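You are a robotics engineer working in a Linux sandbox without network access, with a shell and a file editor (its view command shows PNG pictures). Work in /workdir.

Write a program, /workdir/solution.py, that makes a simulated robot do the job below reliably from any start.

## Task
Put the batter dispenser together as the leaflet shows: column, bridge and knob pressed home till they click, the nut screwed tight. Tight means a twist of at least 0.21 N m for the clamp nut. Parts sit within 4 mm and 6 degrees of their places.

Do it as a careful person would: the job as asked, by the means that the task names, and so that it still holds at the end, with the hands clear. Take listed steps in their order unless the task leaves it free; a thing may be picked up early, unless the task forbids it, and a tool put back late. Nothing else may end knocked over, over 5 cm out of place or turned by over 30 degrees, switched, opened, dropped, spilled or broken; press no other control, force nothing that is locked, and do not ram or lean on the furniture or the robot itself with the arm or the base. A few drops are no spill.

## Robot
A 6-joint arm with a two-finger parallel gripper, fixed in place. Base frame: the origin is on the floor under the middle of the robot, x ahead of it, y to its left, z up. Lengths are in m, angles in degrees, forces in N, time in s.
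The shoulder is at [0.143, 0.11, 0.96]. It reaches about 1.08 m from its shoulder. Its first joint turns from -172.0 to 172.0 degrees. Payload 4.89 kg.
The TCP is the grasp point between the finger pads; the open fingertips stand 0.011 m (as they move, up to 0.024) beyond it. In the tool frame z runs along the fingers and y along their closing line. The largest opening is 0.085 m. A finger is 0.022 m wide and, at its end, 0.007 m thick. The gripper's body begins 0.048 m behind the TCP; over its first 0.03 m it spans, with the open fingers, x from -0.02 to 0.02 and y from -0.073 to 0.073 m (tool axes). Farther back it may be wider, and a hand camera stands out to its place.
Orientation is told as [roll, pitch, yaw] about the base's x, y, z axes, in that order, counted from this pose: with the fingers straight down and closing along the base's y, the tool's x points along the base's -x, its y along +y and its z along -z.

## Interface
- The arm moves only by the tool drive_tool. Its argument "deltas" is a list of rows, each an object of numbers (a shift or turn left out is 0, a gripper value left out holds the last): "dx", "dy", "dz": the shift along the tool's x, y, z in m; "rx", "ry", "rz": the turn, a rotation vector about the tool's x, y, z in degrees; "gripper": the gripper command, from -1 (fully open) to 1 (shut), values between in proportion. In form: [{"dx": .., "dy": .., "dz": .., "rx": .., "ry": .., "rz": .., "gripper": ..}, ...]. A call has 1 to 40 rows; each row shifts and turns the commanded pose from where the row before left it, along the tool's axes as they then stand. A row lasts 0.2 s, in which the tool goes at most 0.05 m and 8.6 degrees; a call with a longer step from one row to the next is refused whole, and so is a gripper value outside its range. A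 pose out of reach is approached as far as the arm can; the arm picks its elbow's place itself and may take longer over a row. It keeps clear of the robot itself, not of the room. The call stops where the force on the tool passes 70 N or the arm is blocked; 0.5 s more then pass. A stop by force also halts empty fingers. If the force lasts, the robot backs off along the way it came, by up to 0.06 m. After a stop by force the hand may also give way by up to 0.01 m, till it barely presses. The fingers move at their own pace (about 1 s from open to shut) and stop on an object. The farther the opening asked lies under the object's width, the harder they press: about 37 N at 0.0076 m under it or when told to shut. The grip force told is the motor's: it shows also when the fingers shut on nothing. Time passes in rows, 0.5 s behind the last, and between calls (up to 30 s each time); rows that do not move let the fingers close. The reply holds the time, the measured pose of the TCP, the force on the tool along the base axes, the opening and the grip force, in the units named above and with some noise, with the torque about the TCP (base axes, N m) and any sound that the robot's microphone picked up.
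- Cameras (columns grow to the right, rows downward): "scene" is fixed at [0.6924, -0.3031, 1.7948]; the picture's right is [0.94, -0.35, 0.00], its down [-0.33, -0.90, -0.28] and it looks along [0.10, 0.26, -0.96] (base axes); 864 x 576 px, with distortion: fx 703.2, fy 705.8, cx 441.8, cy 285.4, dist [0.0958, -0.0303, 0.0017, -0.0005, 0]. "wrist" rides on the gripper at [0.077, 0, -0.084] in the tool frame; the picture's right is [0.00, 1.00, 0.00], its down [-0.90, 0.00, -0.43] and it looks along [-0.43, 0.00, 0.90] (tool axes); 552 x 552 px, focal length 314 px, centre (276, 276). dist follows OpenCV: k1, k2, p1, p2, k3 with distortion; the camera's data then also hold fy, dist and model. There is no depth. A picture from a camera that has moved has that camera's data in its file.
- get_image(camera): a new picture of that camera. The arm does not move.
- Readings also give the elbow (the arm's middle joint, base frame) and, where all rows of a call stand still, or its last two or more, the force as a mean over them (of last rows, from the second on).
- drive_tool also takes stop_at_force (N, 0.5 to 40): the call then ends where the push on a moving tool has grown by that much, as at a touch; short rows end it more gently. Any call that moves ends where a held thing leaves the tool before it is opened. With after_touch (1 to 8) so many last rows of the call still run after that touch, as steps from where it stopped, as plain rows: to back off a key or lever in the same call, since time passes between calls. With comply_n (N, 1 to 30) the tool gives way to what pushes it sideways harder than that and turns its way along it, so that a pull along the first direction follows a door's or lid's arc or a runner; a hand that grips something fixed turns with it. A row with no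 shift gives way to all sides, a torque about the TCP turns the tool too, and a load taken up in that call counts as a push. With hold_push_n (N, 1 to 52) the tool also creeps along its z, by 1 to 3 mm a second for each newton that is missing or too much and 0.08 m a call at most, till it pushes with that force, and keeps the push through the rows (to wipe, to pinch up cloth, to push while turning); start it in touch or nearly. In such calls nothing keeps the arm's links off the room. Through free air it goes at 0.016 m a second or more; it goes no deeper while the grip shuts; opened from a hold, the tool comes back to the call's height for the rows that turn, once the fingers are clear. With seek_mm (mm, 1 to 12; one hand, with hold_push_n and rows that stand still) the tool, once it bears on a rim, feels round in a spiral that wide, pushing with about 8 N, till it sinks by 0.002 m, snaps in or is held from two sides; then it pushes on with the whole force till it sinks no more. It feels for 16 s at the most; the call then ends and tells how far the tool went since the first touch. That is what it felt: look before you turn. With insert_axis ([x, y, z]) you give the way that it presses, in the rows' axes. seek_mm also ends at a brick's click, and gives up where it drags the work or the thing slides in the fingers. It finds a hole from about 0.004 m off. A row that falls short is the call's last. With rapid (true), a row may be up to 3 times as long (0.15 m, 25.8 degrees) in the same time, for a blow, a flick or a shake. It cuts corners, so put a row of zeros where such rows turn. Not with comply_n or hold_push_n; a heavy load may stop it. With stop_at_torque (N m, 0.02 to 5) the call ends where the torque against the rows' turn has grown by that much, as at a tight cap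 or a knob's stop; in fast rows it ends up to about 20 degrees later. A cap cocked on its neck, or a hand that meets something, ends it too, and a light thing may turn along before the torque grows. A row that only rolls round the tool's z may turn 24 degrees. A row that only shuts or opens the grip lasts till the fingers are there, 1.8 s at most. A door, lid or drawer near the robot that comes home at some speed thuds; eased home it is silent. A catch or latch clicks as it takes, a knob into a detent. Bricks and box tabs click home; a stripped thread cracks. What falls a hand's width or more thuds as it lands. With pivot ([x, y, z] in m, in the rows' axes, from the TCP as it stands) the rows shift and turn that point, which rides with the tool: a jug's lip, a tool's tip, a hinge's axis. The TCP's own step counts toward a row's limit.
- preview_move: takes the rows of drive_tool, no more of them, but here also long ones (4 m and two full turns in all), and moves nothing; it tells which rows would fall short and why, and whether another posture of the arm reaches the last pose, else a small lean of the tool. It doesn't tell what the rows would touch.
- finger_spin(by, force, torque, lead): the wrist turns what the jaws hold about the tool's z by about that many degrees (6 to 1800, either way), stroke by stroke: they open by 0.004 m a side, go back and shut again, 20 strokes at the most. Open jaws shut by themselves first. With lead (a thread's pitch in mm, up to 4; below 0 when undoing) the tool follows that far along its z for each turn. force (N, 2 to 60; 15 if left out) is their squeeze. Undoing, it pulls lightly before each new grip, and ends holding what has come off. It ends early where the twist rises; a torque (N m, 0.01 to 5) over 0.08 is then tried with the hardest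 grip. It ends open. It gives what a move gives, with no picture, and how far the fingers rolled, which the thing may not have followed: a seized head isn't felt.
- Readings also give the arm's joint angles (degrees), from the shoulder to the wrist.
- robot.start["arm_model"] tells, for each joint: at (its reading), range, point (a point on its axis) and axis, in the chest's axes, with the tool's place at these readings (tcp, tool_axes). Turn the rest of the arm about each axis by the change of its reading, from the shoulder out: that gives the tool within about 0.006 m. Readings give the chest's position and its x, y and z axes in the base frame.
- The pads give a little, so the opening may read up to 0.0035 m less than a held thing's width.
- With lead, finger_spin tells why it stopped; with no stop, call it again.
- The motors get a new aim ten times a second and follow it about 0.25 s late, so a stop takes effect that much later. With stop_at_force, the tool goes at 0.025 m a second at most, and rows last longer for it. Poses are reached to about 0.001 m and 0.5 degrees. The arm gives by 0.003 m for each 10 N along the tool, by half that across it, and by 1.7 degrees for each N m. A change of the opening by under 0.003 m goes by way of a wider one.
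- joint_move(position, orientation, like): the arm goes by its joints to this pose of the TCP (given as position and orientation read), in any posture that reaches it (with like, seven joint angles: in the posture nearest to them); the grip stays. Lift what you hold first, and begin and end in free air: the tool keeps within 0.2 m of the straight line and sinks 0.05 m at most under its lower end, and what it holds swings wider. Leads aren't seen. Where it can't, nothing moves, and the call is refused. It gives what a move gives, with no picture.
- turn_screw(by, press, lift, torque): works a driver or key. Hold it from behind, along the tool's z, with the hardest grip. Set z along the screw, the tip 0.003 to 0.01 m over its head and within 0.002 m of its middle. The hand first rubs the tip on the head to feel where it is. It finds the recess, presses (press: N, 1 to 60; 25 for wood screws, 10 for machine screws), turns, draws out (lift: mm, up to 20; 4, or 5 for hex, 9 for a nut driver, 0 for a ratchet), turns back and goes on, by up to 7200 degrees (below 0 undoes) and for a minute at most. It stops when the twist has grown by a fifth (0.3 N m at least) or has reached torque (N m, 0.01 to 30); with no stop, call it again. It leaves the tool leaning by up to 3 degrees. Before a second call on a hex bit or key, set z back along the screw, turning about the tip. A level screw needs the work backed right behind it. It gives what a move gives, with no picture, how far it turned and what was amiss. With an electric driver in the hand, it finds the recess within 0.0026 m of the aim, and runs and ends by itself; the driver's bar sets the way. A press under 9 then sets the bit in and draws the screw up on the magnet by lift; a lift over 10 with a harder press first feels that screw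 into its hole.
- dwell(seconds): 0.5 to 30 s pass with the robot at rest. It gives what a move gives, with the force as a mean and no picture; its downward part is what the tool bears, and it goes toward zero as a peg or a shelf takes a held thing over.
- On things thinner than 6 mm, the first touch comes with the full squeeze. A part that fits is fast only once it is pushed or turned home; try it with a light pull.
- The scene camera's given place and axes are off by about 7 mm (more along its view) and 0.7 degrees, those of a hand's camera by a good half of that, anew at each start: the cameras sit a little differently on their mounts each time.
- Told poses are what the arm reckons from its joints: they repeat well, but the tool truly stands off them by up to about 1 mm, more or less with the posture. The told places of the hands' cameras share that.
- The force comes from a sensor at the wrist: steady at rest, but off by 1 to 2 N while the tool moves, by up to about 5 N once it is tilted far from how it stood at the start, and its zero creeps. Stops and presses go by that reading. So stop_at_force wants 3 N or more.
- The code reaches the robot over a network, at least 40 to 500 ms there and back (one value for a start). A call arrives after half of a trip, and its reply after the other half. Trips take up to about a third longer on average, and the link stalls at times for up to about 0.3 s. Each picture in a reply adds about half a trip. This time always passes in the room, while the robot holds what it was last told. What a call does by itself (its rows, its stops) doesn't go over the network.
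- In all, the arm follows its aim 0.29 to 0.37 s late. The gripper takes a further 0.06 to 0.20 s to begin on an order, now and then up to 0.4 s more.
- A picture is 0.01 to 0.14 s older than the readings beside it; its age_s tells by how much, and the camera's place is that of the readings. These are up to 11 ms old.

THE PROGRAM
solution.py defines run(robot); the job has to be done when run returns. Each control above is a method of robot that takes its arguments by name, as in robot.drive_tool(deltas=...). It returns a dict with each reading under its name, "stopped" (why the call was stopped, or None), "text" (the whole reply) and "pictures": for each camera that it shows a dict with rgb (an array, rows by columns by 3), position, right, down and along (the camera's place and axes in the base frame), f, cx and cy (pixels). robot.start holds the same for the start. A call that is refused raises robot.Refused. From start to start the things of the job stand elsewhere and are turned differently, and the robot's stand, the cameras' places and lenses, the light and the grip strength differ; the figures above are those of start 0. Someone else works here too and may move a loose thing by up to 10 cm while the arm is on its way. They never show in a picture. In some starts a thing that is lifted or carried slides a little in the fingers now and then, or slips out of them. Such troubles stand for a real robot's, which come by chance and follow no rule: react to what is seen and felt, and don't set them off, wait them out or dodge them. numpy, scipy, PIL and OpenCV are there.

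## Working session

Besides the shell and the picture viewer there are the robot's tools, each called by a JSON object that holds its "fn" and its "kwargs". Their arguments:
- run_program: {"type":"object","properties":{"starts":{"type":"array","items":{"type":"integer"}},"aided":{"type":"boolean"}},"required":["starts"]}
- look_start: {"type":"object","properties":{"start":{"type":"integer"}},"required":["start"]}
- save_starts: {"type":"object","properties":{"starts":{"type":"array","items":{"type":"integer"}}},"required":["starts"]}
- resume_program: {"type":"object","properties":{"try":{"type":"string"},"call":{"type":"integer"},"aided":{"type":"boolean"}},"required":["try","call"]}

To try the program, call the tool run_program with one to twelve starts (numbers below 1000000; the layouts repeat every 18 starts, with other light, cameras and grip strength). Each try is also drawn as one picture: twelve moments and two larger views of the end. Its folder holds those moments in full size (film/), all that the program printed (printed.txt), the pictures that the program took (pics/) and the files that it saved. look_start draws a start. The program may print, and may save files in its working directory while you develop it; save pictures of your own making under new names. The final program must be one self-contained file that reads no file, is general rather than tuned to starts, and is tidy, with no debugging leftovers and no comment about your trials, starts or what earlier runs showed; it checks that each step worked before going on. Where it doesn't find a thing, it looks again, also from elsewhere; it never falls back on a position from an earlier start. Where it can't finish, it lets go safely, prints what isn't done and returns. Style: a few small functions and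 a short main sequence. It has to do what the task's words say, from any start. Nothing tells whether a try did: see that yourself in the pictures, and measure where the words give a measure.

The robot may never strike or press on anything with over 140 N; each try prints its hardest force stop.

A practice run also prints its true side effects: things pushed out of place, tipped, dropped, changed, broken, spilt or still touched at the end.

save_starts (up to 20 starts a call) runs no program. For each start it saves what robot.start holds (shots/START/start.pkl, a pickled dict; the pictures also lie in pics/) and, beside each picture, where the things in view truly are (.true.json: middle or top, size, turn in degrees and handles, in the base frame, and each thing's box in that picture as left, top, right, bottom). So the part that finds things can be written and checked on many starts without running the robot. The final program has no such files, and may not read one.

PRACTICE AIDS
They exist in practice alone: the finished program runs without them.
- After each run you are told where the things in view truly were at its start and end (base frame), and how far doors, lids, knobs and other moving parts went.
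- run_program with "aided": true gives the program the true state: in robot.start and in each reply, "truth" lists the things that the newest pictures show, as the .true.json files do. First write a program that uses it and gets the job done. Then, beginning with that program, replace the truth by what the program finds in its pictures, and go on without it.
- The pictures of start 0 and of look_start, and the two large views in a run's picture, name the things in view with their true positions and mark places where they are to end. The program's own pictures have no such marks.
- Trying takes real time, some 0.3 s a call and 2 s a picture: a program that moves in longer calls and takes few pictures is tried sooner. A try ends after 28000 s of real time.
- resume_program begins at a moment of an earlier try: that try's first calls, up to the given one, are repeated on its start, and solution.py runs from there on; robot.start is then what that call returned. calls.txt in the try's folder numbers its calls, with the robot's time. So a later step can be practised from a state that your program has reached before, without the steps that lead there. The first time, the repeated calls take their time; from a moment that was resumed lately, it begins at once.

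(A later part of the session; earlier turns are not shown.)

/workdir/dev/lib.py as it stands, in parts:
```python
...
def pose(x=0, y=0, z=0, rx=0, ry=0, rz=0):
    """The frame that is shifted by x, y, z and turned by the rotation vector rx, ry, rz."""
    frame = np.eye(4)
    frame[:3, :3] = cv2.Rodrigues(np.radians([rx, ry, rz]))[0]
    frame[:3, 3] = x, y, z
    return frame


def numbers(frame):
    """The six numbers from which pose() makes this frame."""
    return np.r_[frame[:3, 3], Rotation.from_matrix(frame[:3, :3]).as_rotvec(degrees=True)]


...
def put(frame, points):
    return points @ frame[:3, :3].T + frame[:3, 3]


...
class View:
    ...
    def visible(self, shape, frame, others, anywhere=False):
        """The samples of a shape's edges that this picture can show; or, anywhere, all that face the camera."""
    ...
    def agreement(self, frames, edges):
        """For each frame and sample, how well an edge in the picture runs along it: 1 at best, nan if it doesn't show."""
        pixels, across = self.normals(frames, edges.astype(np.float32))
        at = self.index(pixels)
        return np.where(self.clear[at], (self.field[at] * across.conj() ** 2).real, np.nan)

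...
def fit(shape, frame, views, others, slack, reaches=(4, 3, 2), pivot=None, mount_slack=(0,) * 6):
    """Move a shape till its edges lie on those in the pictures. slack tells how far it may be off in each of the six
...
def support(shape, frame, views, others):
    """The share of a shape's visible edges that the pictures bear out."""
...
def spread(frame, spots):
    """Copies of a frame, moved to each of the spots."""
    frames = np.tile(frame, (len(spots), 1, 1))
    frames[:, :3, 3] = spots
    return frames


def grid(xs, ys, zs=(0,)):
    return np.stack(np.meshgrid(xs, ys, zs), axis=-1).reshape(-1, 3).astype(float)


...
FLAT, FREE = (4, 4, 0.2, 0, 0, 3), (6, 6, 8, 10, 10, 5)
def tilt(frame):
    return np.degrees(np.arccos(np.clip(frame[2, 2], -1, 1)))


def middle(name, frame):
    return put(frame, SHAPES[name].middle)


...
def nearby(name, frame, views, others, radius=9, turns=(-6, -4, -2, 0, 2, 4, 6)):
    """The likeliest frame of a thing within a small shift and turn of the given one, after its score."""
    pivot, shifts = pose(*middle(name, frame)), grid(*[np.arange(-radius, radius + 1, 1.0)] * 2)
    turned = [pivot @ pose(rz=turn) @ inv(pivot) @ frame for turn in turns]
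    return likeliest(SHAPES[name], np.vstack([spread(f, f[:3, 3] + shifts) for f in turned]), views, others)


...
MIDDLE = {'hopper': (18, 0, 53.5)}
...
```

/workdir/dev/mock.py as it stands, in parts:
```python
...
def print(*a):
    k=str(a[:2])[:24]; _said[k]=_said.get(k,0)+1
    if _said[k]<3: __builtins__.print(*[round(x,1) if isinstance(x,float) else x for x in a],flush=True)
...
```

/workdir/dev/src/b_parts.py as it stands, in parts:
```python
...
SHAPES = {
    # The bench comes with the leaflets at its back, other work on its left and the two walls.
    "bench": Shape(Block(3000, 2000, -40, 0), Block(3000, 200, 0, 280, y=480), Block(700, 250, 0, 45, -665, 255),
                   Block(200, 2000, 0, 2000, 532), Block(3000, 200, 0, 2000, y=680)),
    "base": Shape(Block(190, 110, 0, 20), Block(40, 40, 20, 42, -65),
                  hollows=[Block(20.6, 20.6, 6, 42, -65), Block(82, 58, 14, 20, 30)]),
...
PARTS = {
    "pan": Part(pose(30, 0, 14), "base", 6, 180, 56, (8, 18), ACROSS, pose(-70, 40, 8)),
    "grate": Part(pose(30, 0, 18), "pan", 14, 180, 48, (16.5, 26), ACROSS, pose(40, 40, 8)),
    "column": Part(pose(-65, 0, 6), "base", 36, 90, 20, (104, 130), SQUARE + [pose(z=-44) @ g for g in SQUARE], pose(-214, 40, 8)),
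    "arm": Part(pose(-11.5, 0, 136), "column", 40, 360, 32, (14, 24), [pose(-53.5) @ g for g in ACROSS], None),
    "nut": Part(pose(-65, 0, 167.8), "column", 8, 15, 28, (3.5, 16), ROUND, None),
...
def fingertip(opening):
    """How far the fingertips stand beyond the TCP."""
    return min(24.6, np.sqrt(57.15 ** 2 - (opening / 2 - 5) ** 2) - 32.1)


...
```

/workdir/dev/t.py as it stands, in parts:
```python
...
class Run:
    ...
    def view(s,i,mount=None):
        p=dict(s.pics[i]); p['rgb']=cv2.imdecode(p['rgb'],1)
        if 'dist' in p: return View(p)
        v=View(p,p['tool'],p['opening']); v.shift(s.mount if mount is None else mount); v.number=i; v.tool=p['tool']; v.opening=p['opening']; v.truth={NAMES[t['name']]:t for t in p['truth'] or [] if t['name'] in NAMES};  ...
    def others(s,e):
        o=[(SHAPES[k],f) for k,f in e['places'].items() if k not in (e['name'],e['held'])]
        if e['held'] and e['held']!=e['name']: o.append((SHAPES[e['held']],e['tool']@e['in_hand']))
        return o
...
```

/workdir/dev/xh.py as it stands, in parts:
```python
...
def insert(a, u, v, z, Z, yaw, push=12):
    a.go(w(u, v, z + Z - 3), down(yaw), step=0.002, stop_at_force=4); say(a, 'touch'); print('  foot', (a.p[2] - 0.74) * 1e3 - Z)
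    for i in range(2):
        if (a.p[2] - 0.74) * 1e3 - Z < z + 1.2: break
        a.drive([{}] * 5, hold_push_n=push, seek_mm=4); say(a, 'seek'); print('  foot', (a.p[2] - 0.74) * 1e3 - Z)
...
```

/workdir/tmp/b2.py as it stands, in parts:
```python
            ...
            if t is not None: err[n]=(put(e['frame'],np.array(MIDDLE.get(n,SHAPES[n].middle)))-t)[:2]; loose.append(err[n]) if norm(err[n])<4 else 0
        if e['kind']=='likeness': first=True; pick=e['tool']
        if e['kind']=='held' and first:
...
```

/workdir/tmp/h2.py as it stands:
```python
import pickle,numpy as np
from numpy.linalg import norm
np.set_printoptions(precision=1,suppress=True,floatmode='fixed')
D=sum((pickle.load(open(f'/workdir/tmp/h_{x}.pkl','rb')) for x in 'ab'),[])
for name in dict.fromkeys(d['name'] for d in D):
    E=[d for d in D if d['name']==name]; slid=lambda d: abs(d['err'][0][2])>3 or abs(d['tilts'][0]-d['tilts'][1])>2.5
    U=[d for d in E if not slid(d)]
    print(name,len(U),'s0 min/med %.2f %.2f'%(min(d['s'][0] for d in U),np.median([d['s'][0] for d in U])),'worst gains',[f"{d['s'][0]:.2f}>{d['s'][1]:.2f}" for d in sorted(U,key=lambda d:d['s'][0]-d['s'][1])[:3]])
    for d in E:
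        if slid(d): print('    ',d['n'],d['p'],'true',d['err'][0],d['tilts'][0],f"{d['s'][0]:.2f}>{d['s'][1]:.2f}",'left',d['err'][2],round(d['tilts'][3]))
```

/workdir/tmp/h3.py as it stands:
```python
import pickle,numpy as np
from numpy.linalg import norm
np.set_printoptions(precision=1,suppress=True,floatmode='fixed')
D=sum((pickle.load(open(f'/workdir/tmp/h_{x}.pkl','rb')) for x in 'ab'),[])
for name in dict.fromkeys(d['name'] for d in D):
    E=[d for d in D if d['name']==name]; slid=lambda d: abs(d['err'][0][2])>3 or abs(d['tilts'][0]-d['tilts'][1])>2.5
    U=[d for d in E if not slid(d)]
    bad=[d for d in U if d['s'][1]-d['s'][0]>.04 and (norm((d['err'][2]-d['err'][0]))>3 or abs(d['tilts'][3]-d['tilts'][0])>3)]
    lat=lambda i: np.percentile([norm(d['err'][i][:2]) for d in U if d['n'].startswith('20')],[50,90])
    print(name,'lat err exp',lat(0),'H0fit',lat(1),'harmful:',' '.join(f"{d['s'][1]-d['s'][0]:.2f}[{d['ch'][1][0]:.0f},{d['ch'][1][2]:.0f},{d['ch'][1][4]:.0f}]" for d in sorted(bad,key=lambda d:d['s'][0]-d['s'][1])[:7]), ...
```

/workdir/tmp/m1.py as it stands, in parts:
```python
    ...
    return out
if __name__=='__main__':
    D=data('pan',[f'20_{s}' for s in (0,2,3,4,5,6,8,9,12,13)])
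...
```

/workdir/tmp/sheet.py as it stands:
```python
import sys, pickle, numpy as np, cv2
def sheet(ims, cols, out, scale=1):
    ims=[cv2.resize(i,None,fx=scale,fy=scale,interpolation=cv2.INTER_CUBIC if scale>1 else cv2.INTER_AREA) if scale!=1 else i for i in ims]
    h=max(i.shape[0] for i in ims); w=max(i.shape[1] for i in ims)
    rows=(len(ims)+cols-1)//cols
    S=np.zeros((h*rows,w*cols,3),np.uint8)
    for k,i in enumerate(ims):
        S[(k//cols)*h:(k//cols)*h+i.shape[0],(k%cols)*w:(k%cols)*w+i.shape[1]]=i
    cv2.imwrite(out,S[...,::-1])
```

```bash
cd /workdir && cat > tmp/b4.py <<'E'
import sys; sys.path.insert(0,'/workdir/dev')
from t import *
np.set_printoptions(precision=2)
for s in sys.argv[1:]:
    r=Run(s); rel=[];A=[];B=[]
    for i,p in enumerate(r.pics):
        if 'dist' in p: continue
        f=pose(*np.multiply(p['position'],1000)); f[:3,:3]=np.c_[p['right'],p['down'],p['along']]
        m=inv(p['tool'])@f; rel.append(np.r_[m[:3,3],numbers(m)[3:]])
        A.append(np.c_[p['tool'][:3,:3],np.eye(3)]); B.append(f[:3,3]-p['tool'][:3,3])
    rel=np.array(rel); x=np.linalg.lstsq(np.vstack(A),np.hstack(B),rcond=None)[0]
    print(s,len(rel),'sd',rel.std(0),'tool-fixed',x[:3],'world-fixed',x[3:],'res',np.std(np.vstack(A)@x-np.hstack(B)).round(2))
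E
python tmp/b4.py 20_{0,2,3,4,5,6,8,9,10,11,12,13}
```

```text
20_0 106 sd [0.83 0.66 0.17 0.05 0.04 0.03] tool-fixed [ 76.84  -0.00 -84.56] world-fixed [ 0.74 -0.79  0.12] res 0.16
20_2 23 sd [1.02 0.77 0.21 0.07 0.06 0.04] tool-fixed [ 76.82  -0.04 -84.63] world-fixed [ 0.28 -1.26  0.11] res 0.17
20_3 116 sd [1.15 0.76 0.26 0.04 0.05 0.03] tool-fixed [ 76.84   0.01 -84.56] world-fixed [0.06 1.41 0.14] res 0.15
20_4 124 sd [0.50 0.82 0.28 0.04 0.04 0.03] tool-fixed [ 76.83   0.01 -84.47] world-fixed [0.89 0.39 0.19] res 0.16
20_5 31 sd [0.73 0.94 0.22 0.07 0.07 0.04] tool-fixed [ 76.84  -0.01 -84.62] world-fixed [-1.17  0.29  0.07] res 0.15
20_6 22 sd [0.63 0.89 0.16 0.04 0.06 0.03] tool-fixed [ 76.83   0.02 -85.01] world-fixed [-0.86 -0.66 -0.26] res 0.15
20_8 108 sd [0.84 0.93 0.18 0.06 0.05 0.03] tool-fixed [ 76.83   0.01 -84.34] world-fixed [0.81 0.97 0.36] res 0.15
20_9 48 sd [0.61 0.97 0.17 0.06 0.05 0.04] tool-fixed [ 76.88   0.00 -84.56] world-fixed [0.87 0.74 0.16] res 0.15
20_10 110 sd [0.88 0.51 0.21 0.08 0.05 0.03] tool-fixed [ 76.84   0.00 -84.60] world-fixed [-0.15  1.03  0.11] res 0.17
20_11 76 sd [0.88 0.76 0.16 0.08 0.07 0.03] tool-fixed [ 76.83  -0.02 -84.71] world-fixed [ 0.10  1.18 -0.01] res 0.16
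20_12 217 sd [0.68 1.18 0.27 0.03 0.03 0.03] tool-fixed [ 76.84   0.02 -84.67] world-fixed [-1.41 -0.30  0.04] res 0.16
20_13 108 sd [0.50 0.83 0.19 0.13 0.08 0.04] tool-fixed [ 76.84  -0.00 -84.53] world-fixed [0.89 0.37 0.17] res 0.16
```

```bash
cd /workdir
cat > tmp/h1.py <<'E'
import sys; sys.path.insert(0,'/workdir/dev')
from t import *
import os
np.set_printoptions(precision=1)
def offset(r):
    A=[];B=[]
    for p in r.pics:
        if 'dist' in p: continue
        A.append(np.c_[p['tool'][:3,:3],np.eye(3)]); B.append(np.multiply(p['position'],1000)-p['tool'][:3,3])
    return np.linalg.lstsq(np.vstack(A),np.hstack(B),rcond=None)[0][3:]
def events(n):
    r=Run(n); last=None; r.w=offset(r)
    for p in r.pics: p['position']=np.array(p['position'])-r.w/1000
    def fixed(e):
        at=e['places'][e['name']]@inv(e['in_hand']); d=at[:3,:3].T@r.w
        return pose(-d[0],0,-d[2])@e['in_hand']
    for e in r.log:
        if e['kind']=='seen' and e['name']==last and not e['held']: last=None
        if e['kind']=='likeness': last=e['name']; ih=fixed(e); ref=e; k=0
        if e['kind']=='held':
            if e['name']!=last: last=e['name']; ih=fixed(e); ref=None; k=0
            t=e['truth'].get(last)
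            if t and k<2: yield r,e,ih,ref,t,k
            k+=1
def check(name,view,expected,others,shape=None):
    shape=shape or SHAPES[name]; pads=view.tool@pose(z=fingertip(view.opening)-8)
    shifts=(grid(np.arange(-3,3.1),[0])@pads[:3,:3].T+grid([0],[0],np.arange(-28,5))[:,None]).reshape(-1,3)
    pitched=[pads@pose(ry=p)@inv(pads)@expected for p in np.arange(-45,46,1.5)]
    slides=np.vstack([spread(f,f[:3,3]+shifts) for f in pitched])
    edges=view.visible(shape,expected,others)
    slid=slides[np.nansum(view.agreement(slides,edges[::len(edges)//200+1]),axis=1).argmax()]
    frames=[fit(shape,f,[view],others,(.7,.7,.7,.3,1,.3),pivot=pads)[0] for f in (expected,slid)]
    return [support(shape,f,[view],others) for f in frames],[numbers(inv(pads)@f@inv(expected)@pads) for f in frames],frames
if __name__=='__main__':
  out=[]
  for n in sys.argv[2:]:
    for r,e,ih,ref,t,k in events(n):
        name=e['name']; v=r.view(e['pics'][0]); f=e['tool']@ih; mid=np.array(MIDDLE.get(name,SHAPES[name].middle))
        s,ch,fr=check(name,v,f,r.others(e))
        err=[np.array(t['centre'])*1000-put(g,mid) for g in [f]+fr]
        out.append(dict(n=n,p=e['pics'][0],name=name,k=k,s=s,ch=ch,err=err,tilts=[t['tilt']]+[tilt(g) for g in [f]+fr]))
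  pickle.dump(out,open(sys.argv[1],'wb'))
E
(OMP_NUM_THREADS=1 python tmp/h1.py tmp/h_a.pkl 20_{0,2,3,4,5,6,8,9,10,11,12,13} 17_5 17_7 & OMP_NUM_THREADS=1 python tmp/h1.py tmp/h_b.pkl 18_{0,1,2,3,4,6,8,9,10,11,12,13}; wait); python tmp/h3.py;  python tmp/h2.py | grep -v spring | cut -c1-110
```

```text
pan lat err exp [0.7 1.4] H0fit [0.7 1.2] harmful: 0.21[-4,1,-1] 0.16[-3,1,-1] 2
grate lat err exp [0.7 1.9] H0fit [1.1 2.6] harmful: 0.30[13,25,42] 0.30[-2,9,46] 0.22[-2,4,45] 0.20[-2,7,46] 0.19[-2,1,44] 0.15[-1,6,46] 0.15[3,1,46] 10
column lat err exp [0.8 1.3] H0fit [0.7 1.2] harmful: 0.11[-2,2,4] 0.05[0,4,0] 2
arm lat err exp [0.5 1.0] H0fit [0.6 1.0] harmful:  0
nut lat err exp [0.5 0.8] H0fit [0.9 1.4] harmful: 0.11[-3,2,-1] 0.06[-2,3,-0] 0.06[-2,2,-0] 3
hopper lat err exp [1.6 2.3] H0fit [1.0 1.5] harmful:  0
rod lat err exp [0.9 1.2] H0fit [0.6 1.1] harmful: 0.13[-3,-4,3] 0.11[-3,-2,3] 0.08[-4,-4,3] 0.08[-4,-1,3] 0.06[-1,-3,2] 0.06[-0,-3,2] 0.04[-5,-1,3] 7
spring lat err exp [0.8 3.4] H0fit [0.7 3.3] harmful: 0.27[-0,1,-7] 0.27[-3,-1,-2] 0.24[-1,3,-4] 0.24[3,4,-10] 0.23[-4,3,-29] 0.23[-7,10,-11] 0.21[-2,5,-3] 16
bridge lat err exp [0.5 1.0] H0fit [0.6 0.7] harmful:  0
knob lat err exp [0.3 0.6] H0fit [0.5 0.9] harmful: 0.08[1,-3,-1] 1
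pan 41 s0 min/med 0.38 0.62 worst gains ['0.38>0.59', '0.44>0.62', '0.47>0.63']
     20_10 15 true [-0.7 -0.5  3.1] 2 0.49>0.49 left [-0.3 -1.1  1.0] 1
     20_10 16 true [-0.9 -0.7  3.6] 0 0.45>0.47 left [ 0.1 -1.1  4.2] 1
grate 46 s0 min/med 0.40 0.56 worst gains ['0.44>0.75', '0.50>0.80', '0.47>0.68']
     18_11 18 true [ 2.8 -3.7  1.6] 4 0.32>0.77 left [  9.3 -10.8   3.4] 46
     18_11 19 true [ 4.3 -0.7  2.9] 8 0.37>0.74 left [11.6 -1.0  7.9] 33
column 29 s0 min/med 0.55 0.67 worst gains ['0.64>0.75', '0.62>0.67', '0.61>0.66']
     20_13 37 true [-0.4 -0.4  8.0] 1 0.45>0.43 left [ 1.9 -2.8  4.3] 4
     20_13 38 true [-0.1  0.5  8.2] 1 0.54>0.63 left [-0.5  1.0  3.6] 2
     17_5 19 true [  0.2  -0.4 -20.2] 0 0.48>0.65 left [-0.4 -1.2  1.5] 0
     18_3 20 true [  0.4  -0.7 -13.5] 1 0.32>0.70 left [-0.7  1.0  3.9] 3
     18_3 21 true [  0.7  -0.6 -13.9] 0 0.33>0.62 left [ 1.0 -0.9  2.3] 4
arm 34 s0 min/med 0.51 0.73 worst gains ['0.74>0.77', '0.78>0.80', '0.85>0.88']
     20_8 44 true [-0.8  0.2 -4.0] 3 0.54>0.61 left [-0.3  0.3 -1.4] 2
     20_8 45 true [-0.7 -0.2 -3.8] 3 0.51>0.49 left [-0.7  0.1  2.1] 6
     20_9 45 true [ 0.2  0.5 -6.3] 7 0.50>0.70 left [0.1 0.1 1.0] 8
     20_9 46 true [-0.6  0.4 -9.9] 12 0.39>0.62 left [-0.2  0.0  0.8] 13
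     18_11 34 true [ 2.1 -2.0 -4.7] 7 0.37>0.63 left [ 0.5 -0.3  0.3] 7
     18_11 35 true [ 2.1 -2.8 -5.0] 1 0.31>0.64 left [ 0.2 -0.7 -0.4] 0
nut 26 s0 min/med 0.49 0.66 worst gains ['0.49>0.61', '0.55>0.62', '0.67>0.73']
     18_11 43 true [ 1.1 -1.2  3.6] 39 0.18>0.63 left [ 0.8 -1.1  0.1] 41
     18_11 44 true [ 0.3 -2.1  2.6] 10 0.20>0.81 left [ 0.5 -0.2 -0.6] 11
hopper 31 s0 min/med 0.38 0.43 worst gains ['0.41>0.52', '0.47>0.54', '0.45>0.50']
rod 24 s0 min/med 0.43 0.54 worst gains ['0.54>0.70', '0.44>0.59', '0.54>0.68']
     20_0 76 true [ 0.4 -0.3  4.4] 0 0.44>0.60 left [0.2 0.1 0.7] 0
     18_0 56 true [-1.5  1.1  4.9] 0 0.51>0.71 left [-3.1  1.5  4.2] 2
     20_4 105 true [1.2 1.1 0.2] 179 0.47>0.71 left [-0.1  0.3 -0.8] 3
     20_4 112 true [ 0.5 -0.4  1.1] 179 0.51>0.51 left [3.0 2.4 4.4] 7
     20_4 113 true [-0.6 -0.0  0.8] 157 0.55>0.55 left [-1.7 -0.6 19.6] 17
     20_8 86 true [-3.3  6.0 16.4] 16 0.32>0.51 left [-4.6  9.0 40.4] 29
     20_8 87 true [-3.7  5.4 15.9] 16 0.36>0.44 left [-3.2  5.9 42.5] 14
     17_7 51 true [-0.5 -0.6  3.2] 1 0.44>0.50 left [-1.8  1.8  3.3] 3
     18_11 110 true [ 0.9 -0.8 -8.8] 0 0.39>0.67 left [-1.8 -1.0  1.3] 4
     18_11 111 true [-1.0 -0.4 -7.9] 16 0.38>0.61 left [-2.1  0.3  4.7] 15
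bridge 15 s0 min/med 0.32 0.63 worst gains ['0.32>0.68', '0.36>0.48', '0.65>0.71']
knob 13 s0 min/med 0.59 0.71 worst gains ['0.67>0.77', '0.64>0.72', '0.63>0.67']
```

```bash
cd /workdir && cat > tmp/h4.py <<'E'
import sys; sys.path.insert(0,'/workdir/tmp')
from h1 import *
yaw=lambda f: np.degrees(np.arctan2(f[1,0],f[0,0]))
rows=[]
for n in [f'20_{s}' for s in (0,3,4,8,10,12,13)]+[f'18_{s}' for s in (1,3,4,6,8,9,11,12,13)]+['17_5','17_7']:
    for r,e,ih,ref,t,k in events(n):
        if e['name']!='hopper' or k: continue
        v=r.view(e['pics'][0]); f=e['tool']@ih; pads=v.tool@pose(z=fingertip(v.opening)-8); o=r.others(e)
        pre=[x for x in r.log if x['name']=='hopper' and x['call']<e['call'] and x['kind'] in('seen','handle')][-1]
        e0=(yaw(e['places']['hopper'])-pre['truth']['hopper']['yaw']+180)%360-180
        g=fit(SHAPES['hopper'],f,[v],o,(2,1,.7,1,1,.01),(8,6,4,3,2),pivot=pads)[0]
        d=numbers(inv(pads)@g@inv(f)@pads)
        arm_=(f[:3,3]-pads[:3,3])[:2]; sh=(put(g,np.array([0,0,95.]))-put(f,np.array([0,0,95.])))[:2]
        pred=np.degrees((arm_[0]*sh[1]-arm_[1]*sh[0])/(arm_@arm_))
        rows.append((round(pred,1),round((t['yaw']-yaw(f)+e0+180)%360-180,1),n,d,round(support(SHAPES['hopper'],g,[v],o),2)))
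for r in sorted(rows,key=lambda r:r[0]): print(*r)
print(np.corrcoef([r[0] for r in rows],[r[1] for r in rows])[0,1])
E
python tmp/h4.py
```

```text
Traceback (most recent call last):
  File "/workdir/tmp/h4.py", line 9, in <module>
    pre=[x for x in r.log if x['name']=='hopper' and x['call']<e['call'] and x['kind'] in('seen','handle')][-1]
                                                     ~^^^^^^^^
KeyError: 'call'
```

```bash
cd /workdir && sed -i "s/x\['call'\]<e\['call'\] and/x['pics'][-1]<e['pics'][0] and/; s/if x\['name'\]=='hopper' and/if x['name']=='hopper' and x['pics'] and/" tmp/h4.py && python tmp/h4.py
```

```text
-1.2 -1.8 18_6 [ 0.9  0.6  0.6  1.0 -0.6  0.0] 0.48
-0.9 -1.4 18_1 [-0.8  0.2 -0.4 -0.5 -1.0  0.0] 0.54
-0.9 -0.9 17_5 [ 0.6  1.1  0.8  0.9 -0.5 -0.0] 0.49
-0.8 -0.9 18_1 [-0.7 -0.2  0.1  0.4 -0.5  0.0] 0.49
-0.8 -0.7 18_4 [-0.7 -0.8  0.2 -0.6  0.4  0.0] 0.5
-0.8 0.0 18_4 [-0.5 -0.6  0.9 -0.5  0.2  0.0] 0.5
-0.6 -0.9 20_4 [-0.5 -0.9  0.3 -0.4  0.5  0.0] 0.47
-0.4 -1.1 20_13 [-0.4 -0.8  0.0 -0.7 -0.4  0.0] 0.47
-0.4 0.3 18_13 [-0.4 -0.8  0.5 -0.9 -0.8  0.0] 0.44
-0.3 -0.4 18_11 [-0.4 -0.3 -0.1 -0.7  0.6  0.0] 0.48
-0.2 0.9 18_3 [-0.2 -0.7 -0.4 -0.4 -0.1  0.0] 0.49
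-0.0 1.0 18_3 [-0.3 -0.5 -1.4 -0.6 -0.1 -0.0] 0.42
0.2 0.9 18_3 [-0.1 -1.3 -1.0 -0.8 -0.2 -0.0] 0.48
0.4 0.1 18_8 [-0.4 -0.5  1.0  0.4 -0.7 -0.0] 0.5
0.6 0.8 18_12 [ 0.4  1.1  0.4 -0.1 -1.0  0.0] 0.41
0.7 1.7 20_12 [ 0.4  0.8  1.1 -0.6 -0.8 -0.0] 0.46
1.2 1.1 20_3 [ 0.9 -0.7 -0.4 -0.3 -0.1 -0.0] 0.47
1.6 1.1 20_8 [-1.2 -0.2  1.2  0.1 -0.0 -0.0] 0.51
1.6 2.1 18_9 [-1.3 -0.2  1.6  0.6 -0.6 -0.0] 0.45
1.9 0.4 20_10 [ 0.6 -1.3 -1.3 -0.9  0.2 -0.0] 0.46
2.0 2.6 20_0 [-1.5 -0.2  0.4  0.8  0.5 -0.0] 0.55
2.2 0.7 17_7 [-1.7  0.0  0.8  0.1 -1.0  0.0] 0.48
0.7852960413435722
```

```bash
cd /workdir && cat > tmp/a7.py <<'E'
import sys; sys.path.insert(0,'/workdir/tmp')
from h1 import *
for n,ps in (('20_10',(18,20)),('20_11',(28,32,38,40,51)),('20_2',(18,)),('20_6',(17,)),('20_5',(19,28))):
    r=Run(n)
    for e in r.log:
        if e['kind']=='seen' and e['name']=='pan' and e['pics'][-1] in ps:
            vs=[r.view(i) for i in e['pics']]; o=r.others(e); seat=e['places']['base']@PARTS['pan'].seat; s=SHAPES['pan']
            g=nearby('pan',seat,vs,o)[1]; pv=pose(*middle('pan',g))
            a=fit(s,g,vs,o,FLAT,(4,3,2),pv)[0]; b=fit(s,g,vs,o,FREE,(9,6,4,3,2),pv)[0]
            print(n,e['pics'],'true tilt',e['truth']['pan']['tilt'],f"{support(s,a,vs,o):.2f} {support(s,b,vs,o):.2f}",numbers(inv(seat)@a),numbers(inv(seat)@b))
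E
python tmp/a7.py; grep -n "mount\|position" dev/mock.py | cut -c1-200
```

```text
20_10 [17, 18] true tilt 4 0.64 0.71 [-1.8  1.1  0.2  0.0  0.0 -1.4] [-2.9  0.7  2.5  0.5  4.3 -0.8]
20_10 [19, 20] true tilt 4 0.64 0.71 [-1.4  0.8  0.2  0.0  0.0 -1.9] [-2.0  0.6  2.8  1.2  2.3 -1.1]
20_11 [27, 28] true tilt 4 0.67 0.72 [-1.2 -0.2  0.4  0.0  0.0 -0.0] [-1.7 -0.4  2.0  0.5  4.3 -0.1]
20_11 [31, 32] true tilt 4 0.66 0.75 [-1.6 -0.2  0.2  0.0  0.0 -0.0] [-2.2 -0.4  1.8  0.5  4.1 -0.1]
20_11 [37, 38] true tilt 0 0.75 0.75 [-0.5  0.6 -0.3  0.0  0.0  0.1] [-0.3  0.8 -0.7  0.8 -0.2  0.2]
20_11 [39, 40] true tilt 0 0.80 0.80 [-0.5  0.6 -0.2  0.0  0.0  0.0] [-0.4  0.7 -0.5  0.6 -0.1  0.0]
20_11 [50, 51] true tilt 0 0.75 0.74 [-0.4  0.5 -0.3  0.0  0.0 -0.0] [-0.2  0.8 -0.9  0.9 -0.5  0.1]
20_2 [17, 18] true tilt 0 0.78 0.78 [ 0.1  0.0 -0.1  0.0  0.0 -0.0] [ 0.1  0.0 -0.1  0.3 -0.5  0.0]
20_6 [16, 17] true tilt 0 0.83 0.83 [-0.5 -0.2 -0.0  0.0  0.0  0.0] [-0.4 -0.2 -0.1  0.0 -0.3 -0.0]
20_5 [18, 19] true tilt 0 0.83 0.83 [-0.3 -0.3 -0.0  0.0  0.0 -0.4] [-0.2 -0.3 -0.1  0.2 -0.5 -0.4]
20_5 [27, 28] true tilt 0 0.57 0.61 [-1.0  0.8  0.0  0.0  0.0 -2.2] [-2.6  2.0  0.2  4.9  3.9 -1.3]
44:        return dict(position=s.tool[:3,3]/1000,orientation=Rotation.from_matrix(s.tool[:3,:3]@DOWN[:3,:3].T).as_euler('xyz',degrees=True),opening=s.open/1000,grip_force=40,wrist_force=[0,0,0],momen
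105:        return dict(pictures=dict(wrist=dict(rgb=rgb,position=cam[:3,3]/1000,right=cam[:3,0],down=cam[:3,1],along=cam[:3,2],f=314,cx=276,cy=276)),truth=s.truth())
```

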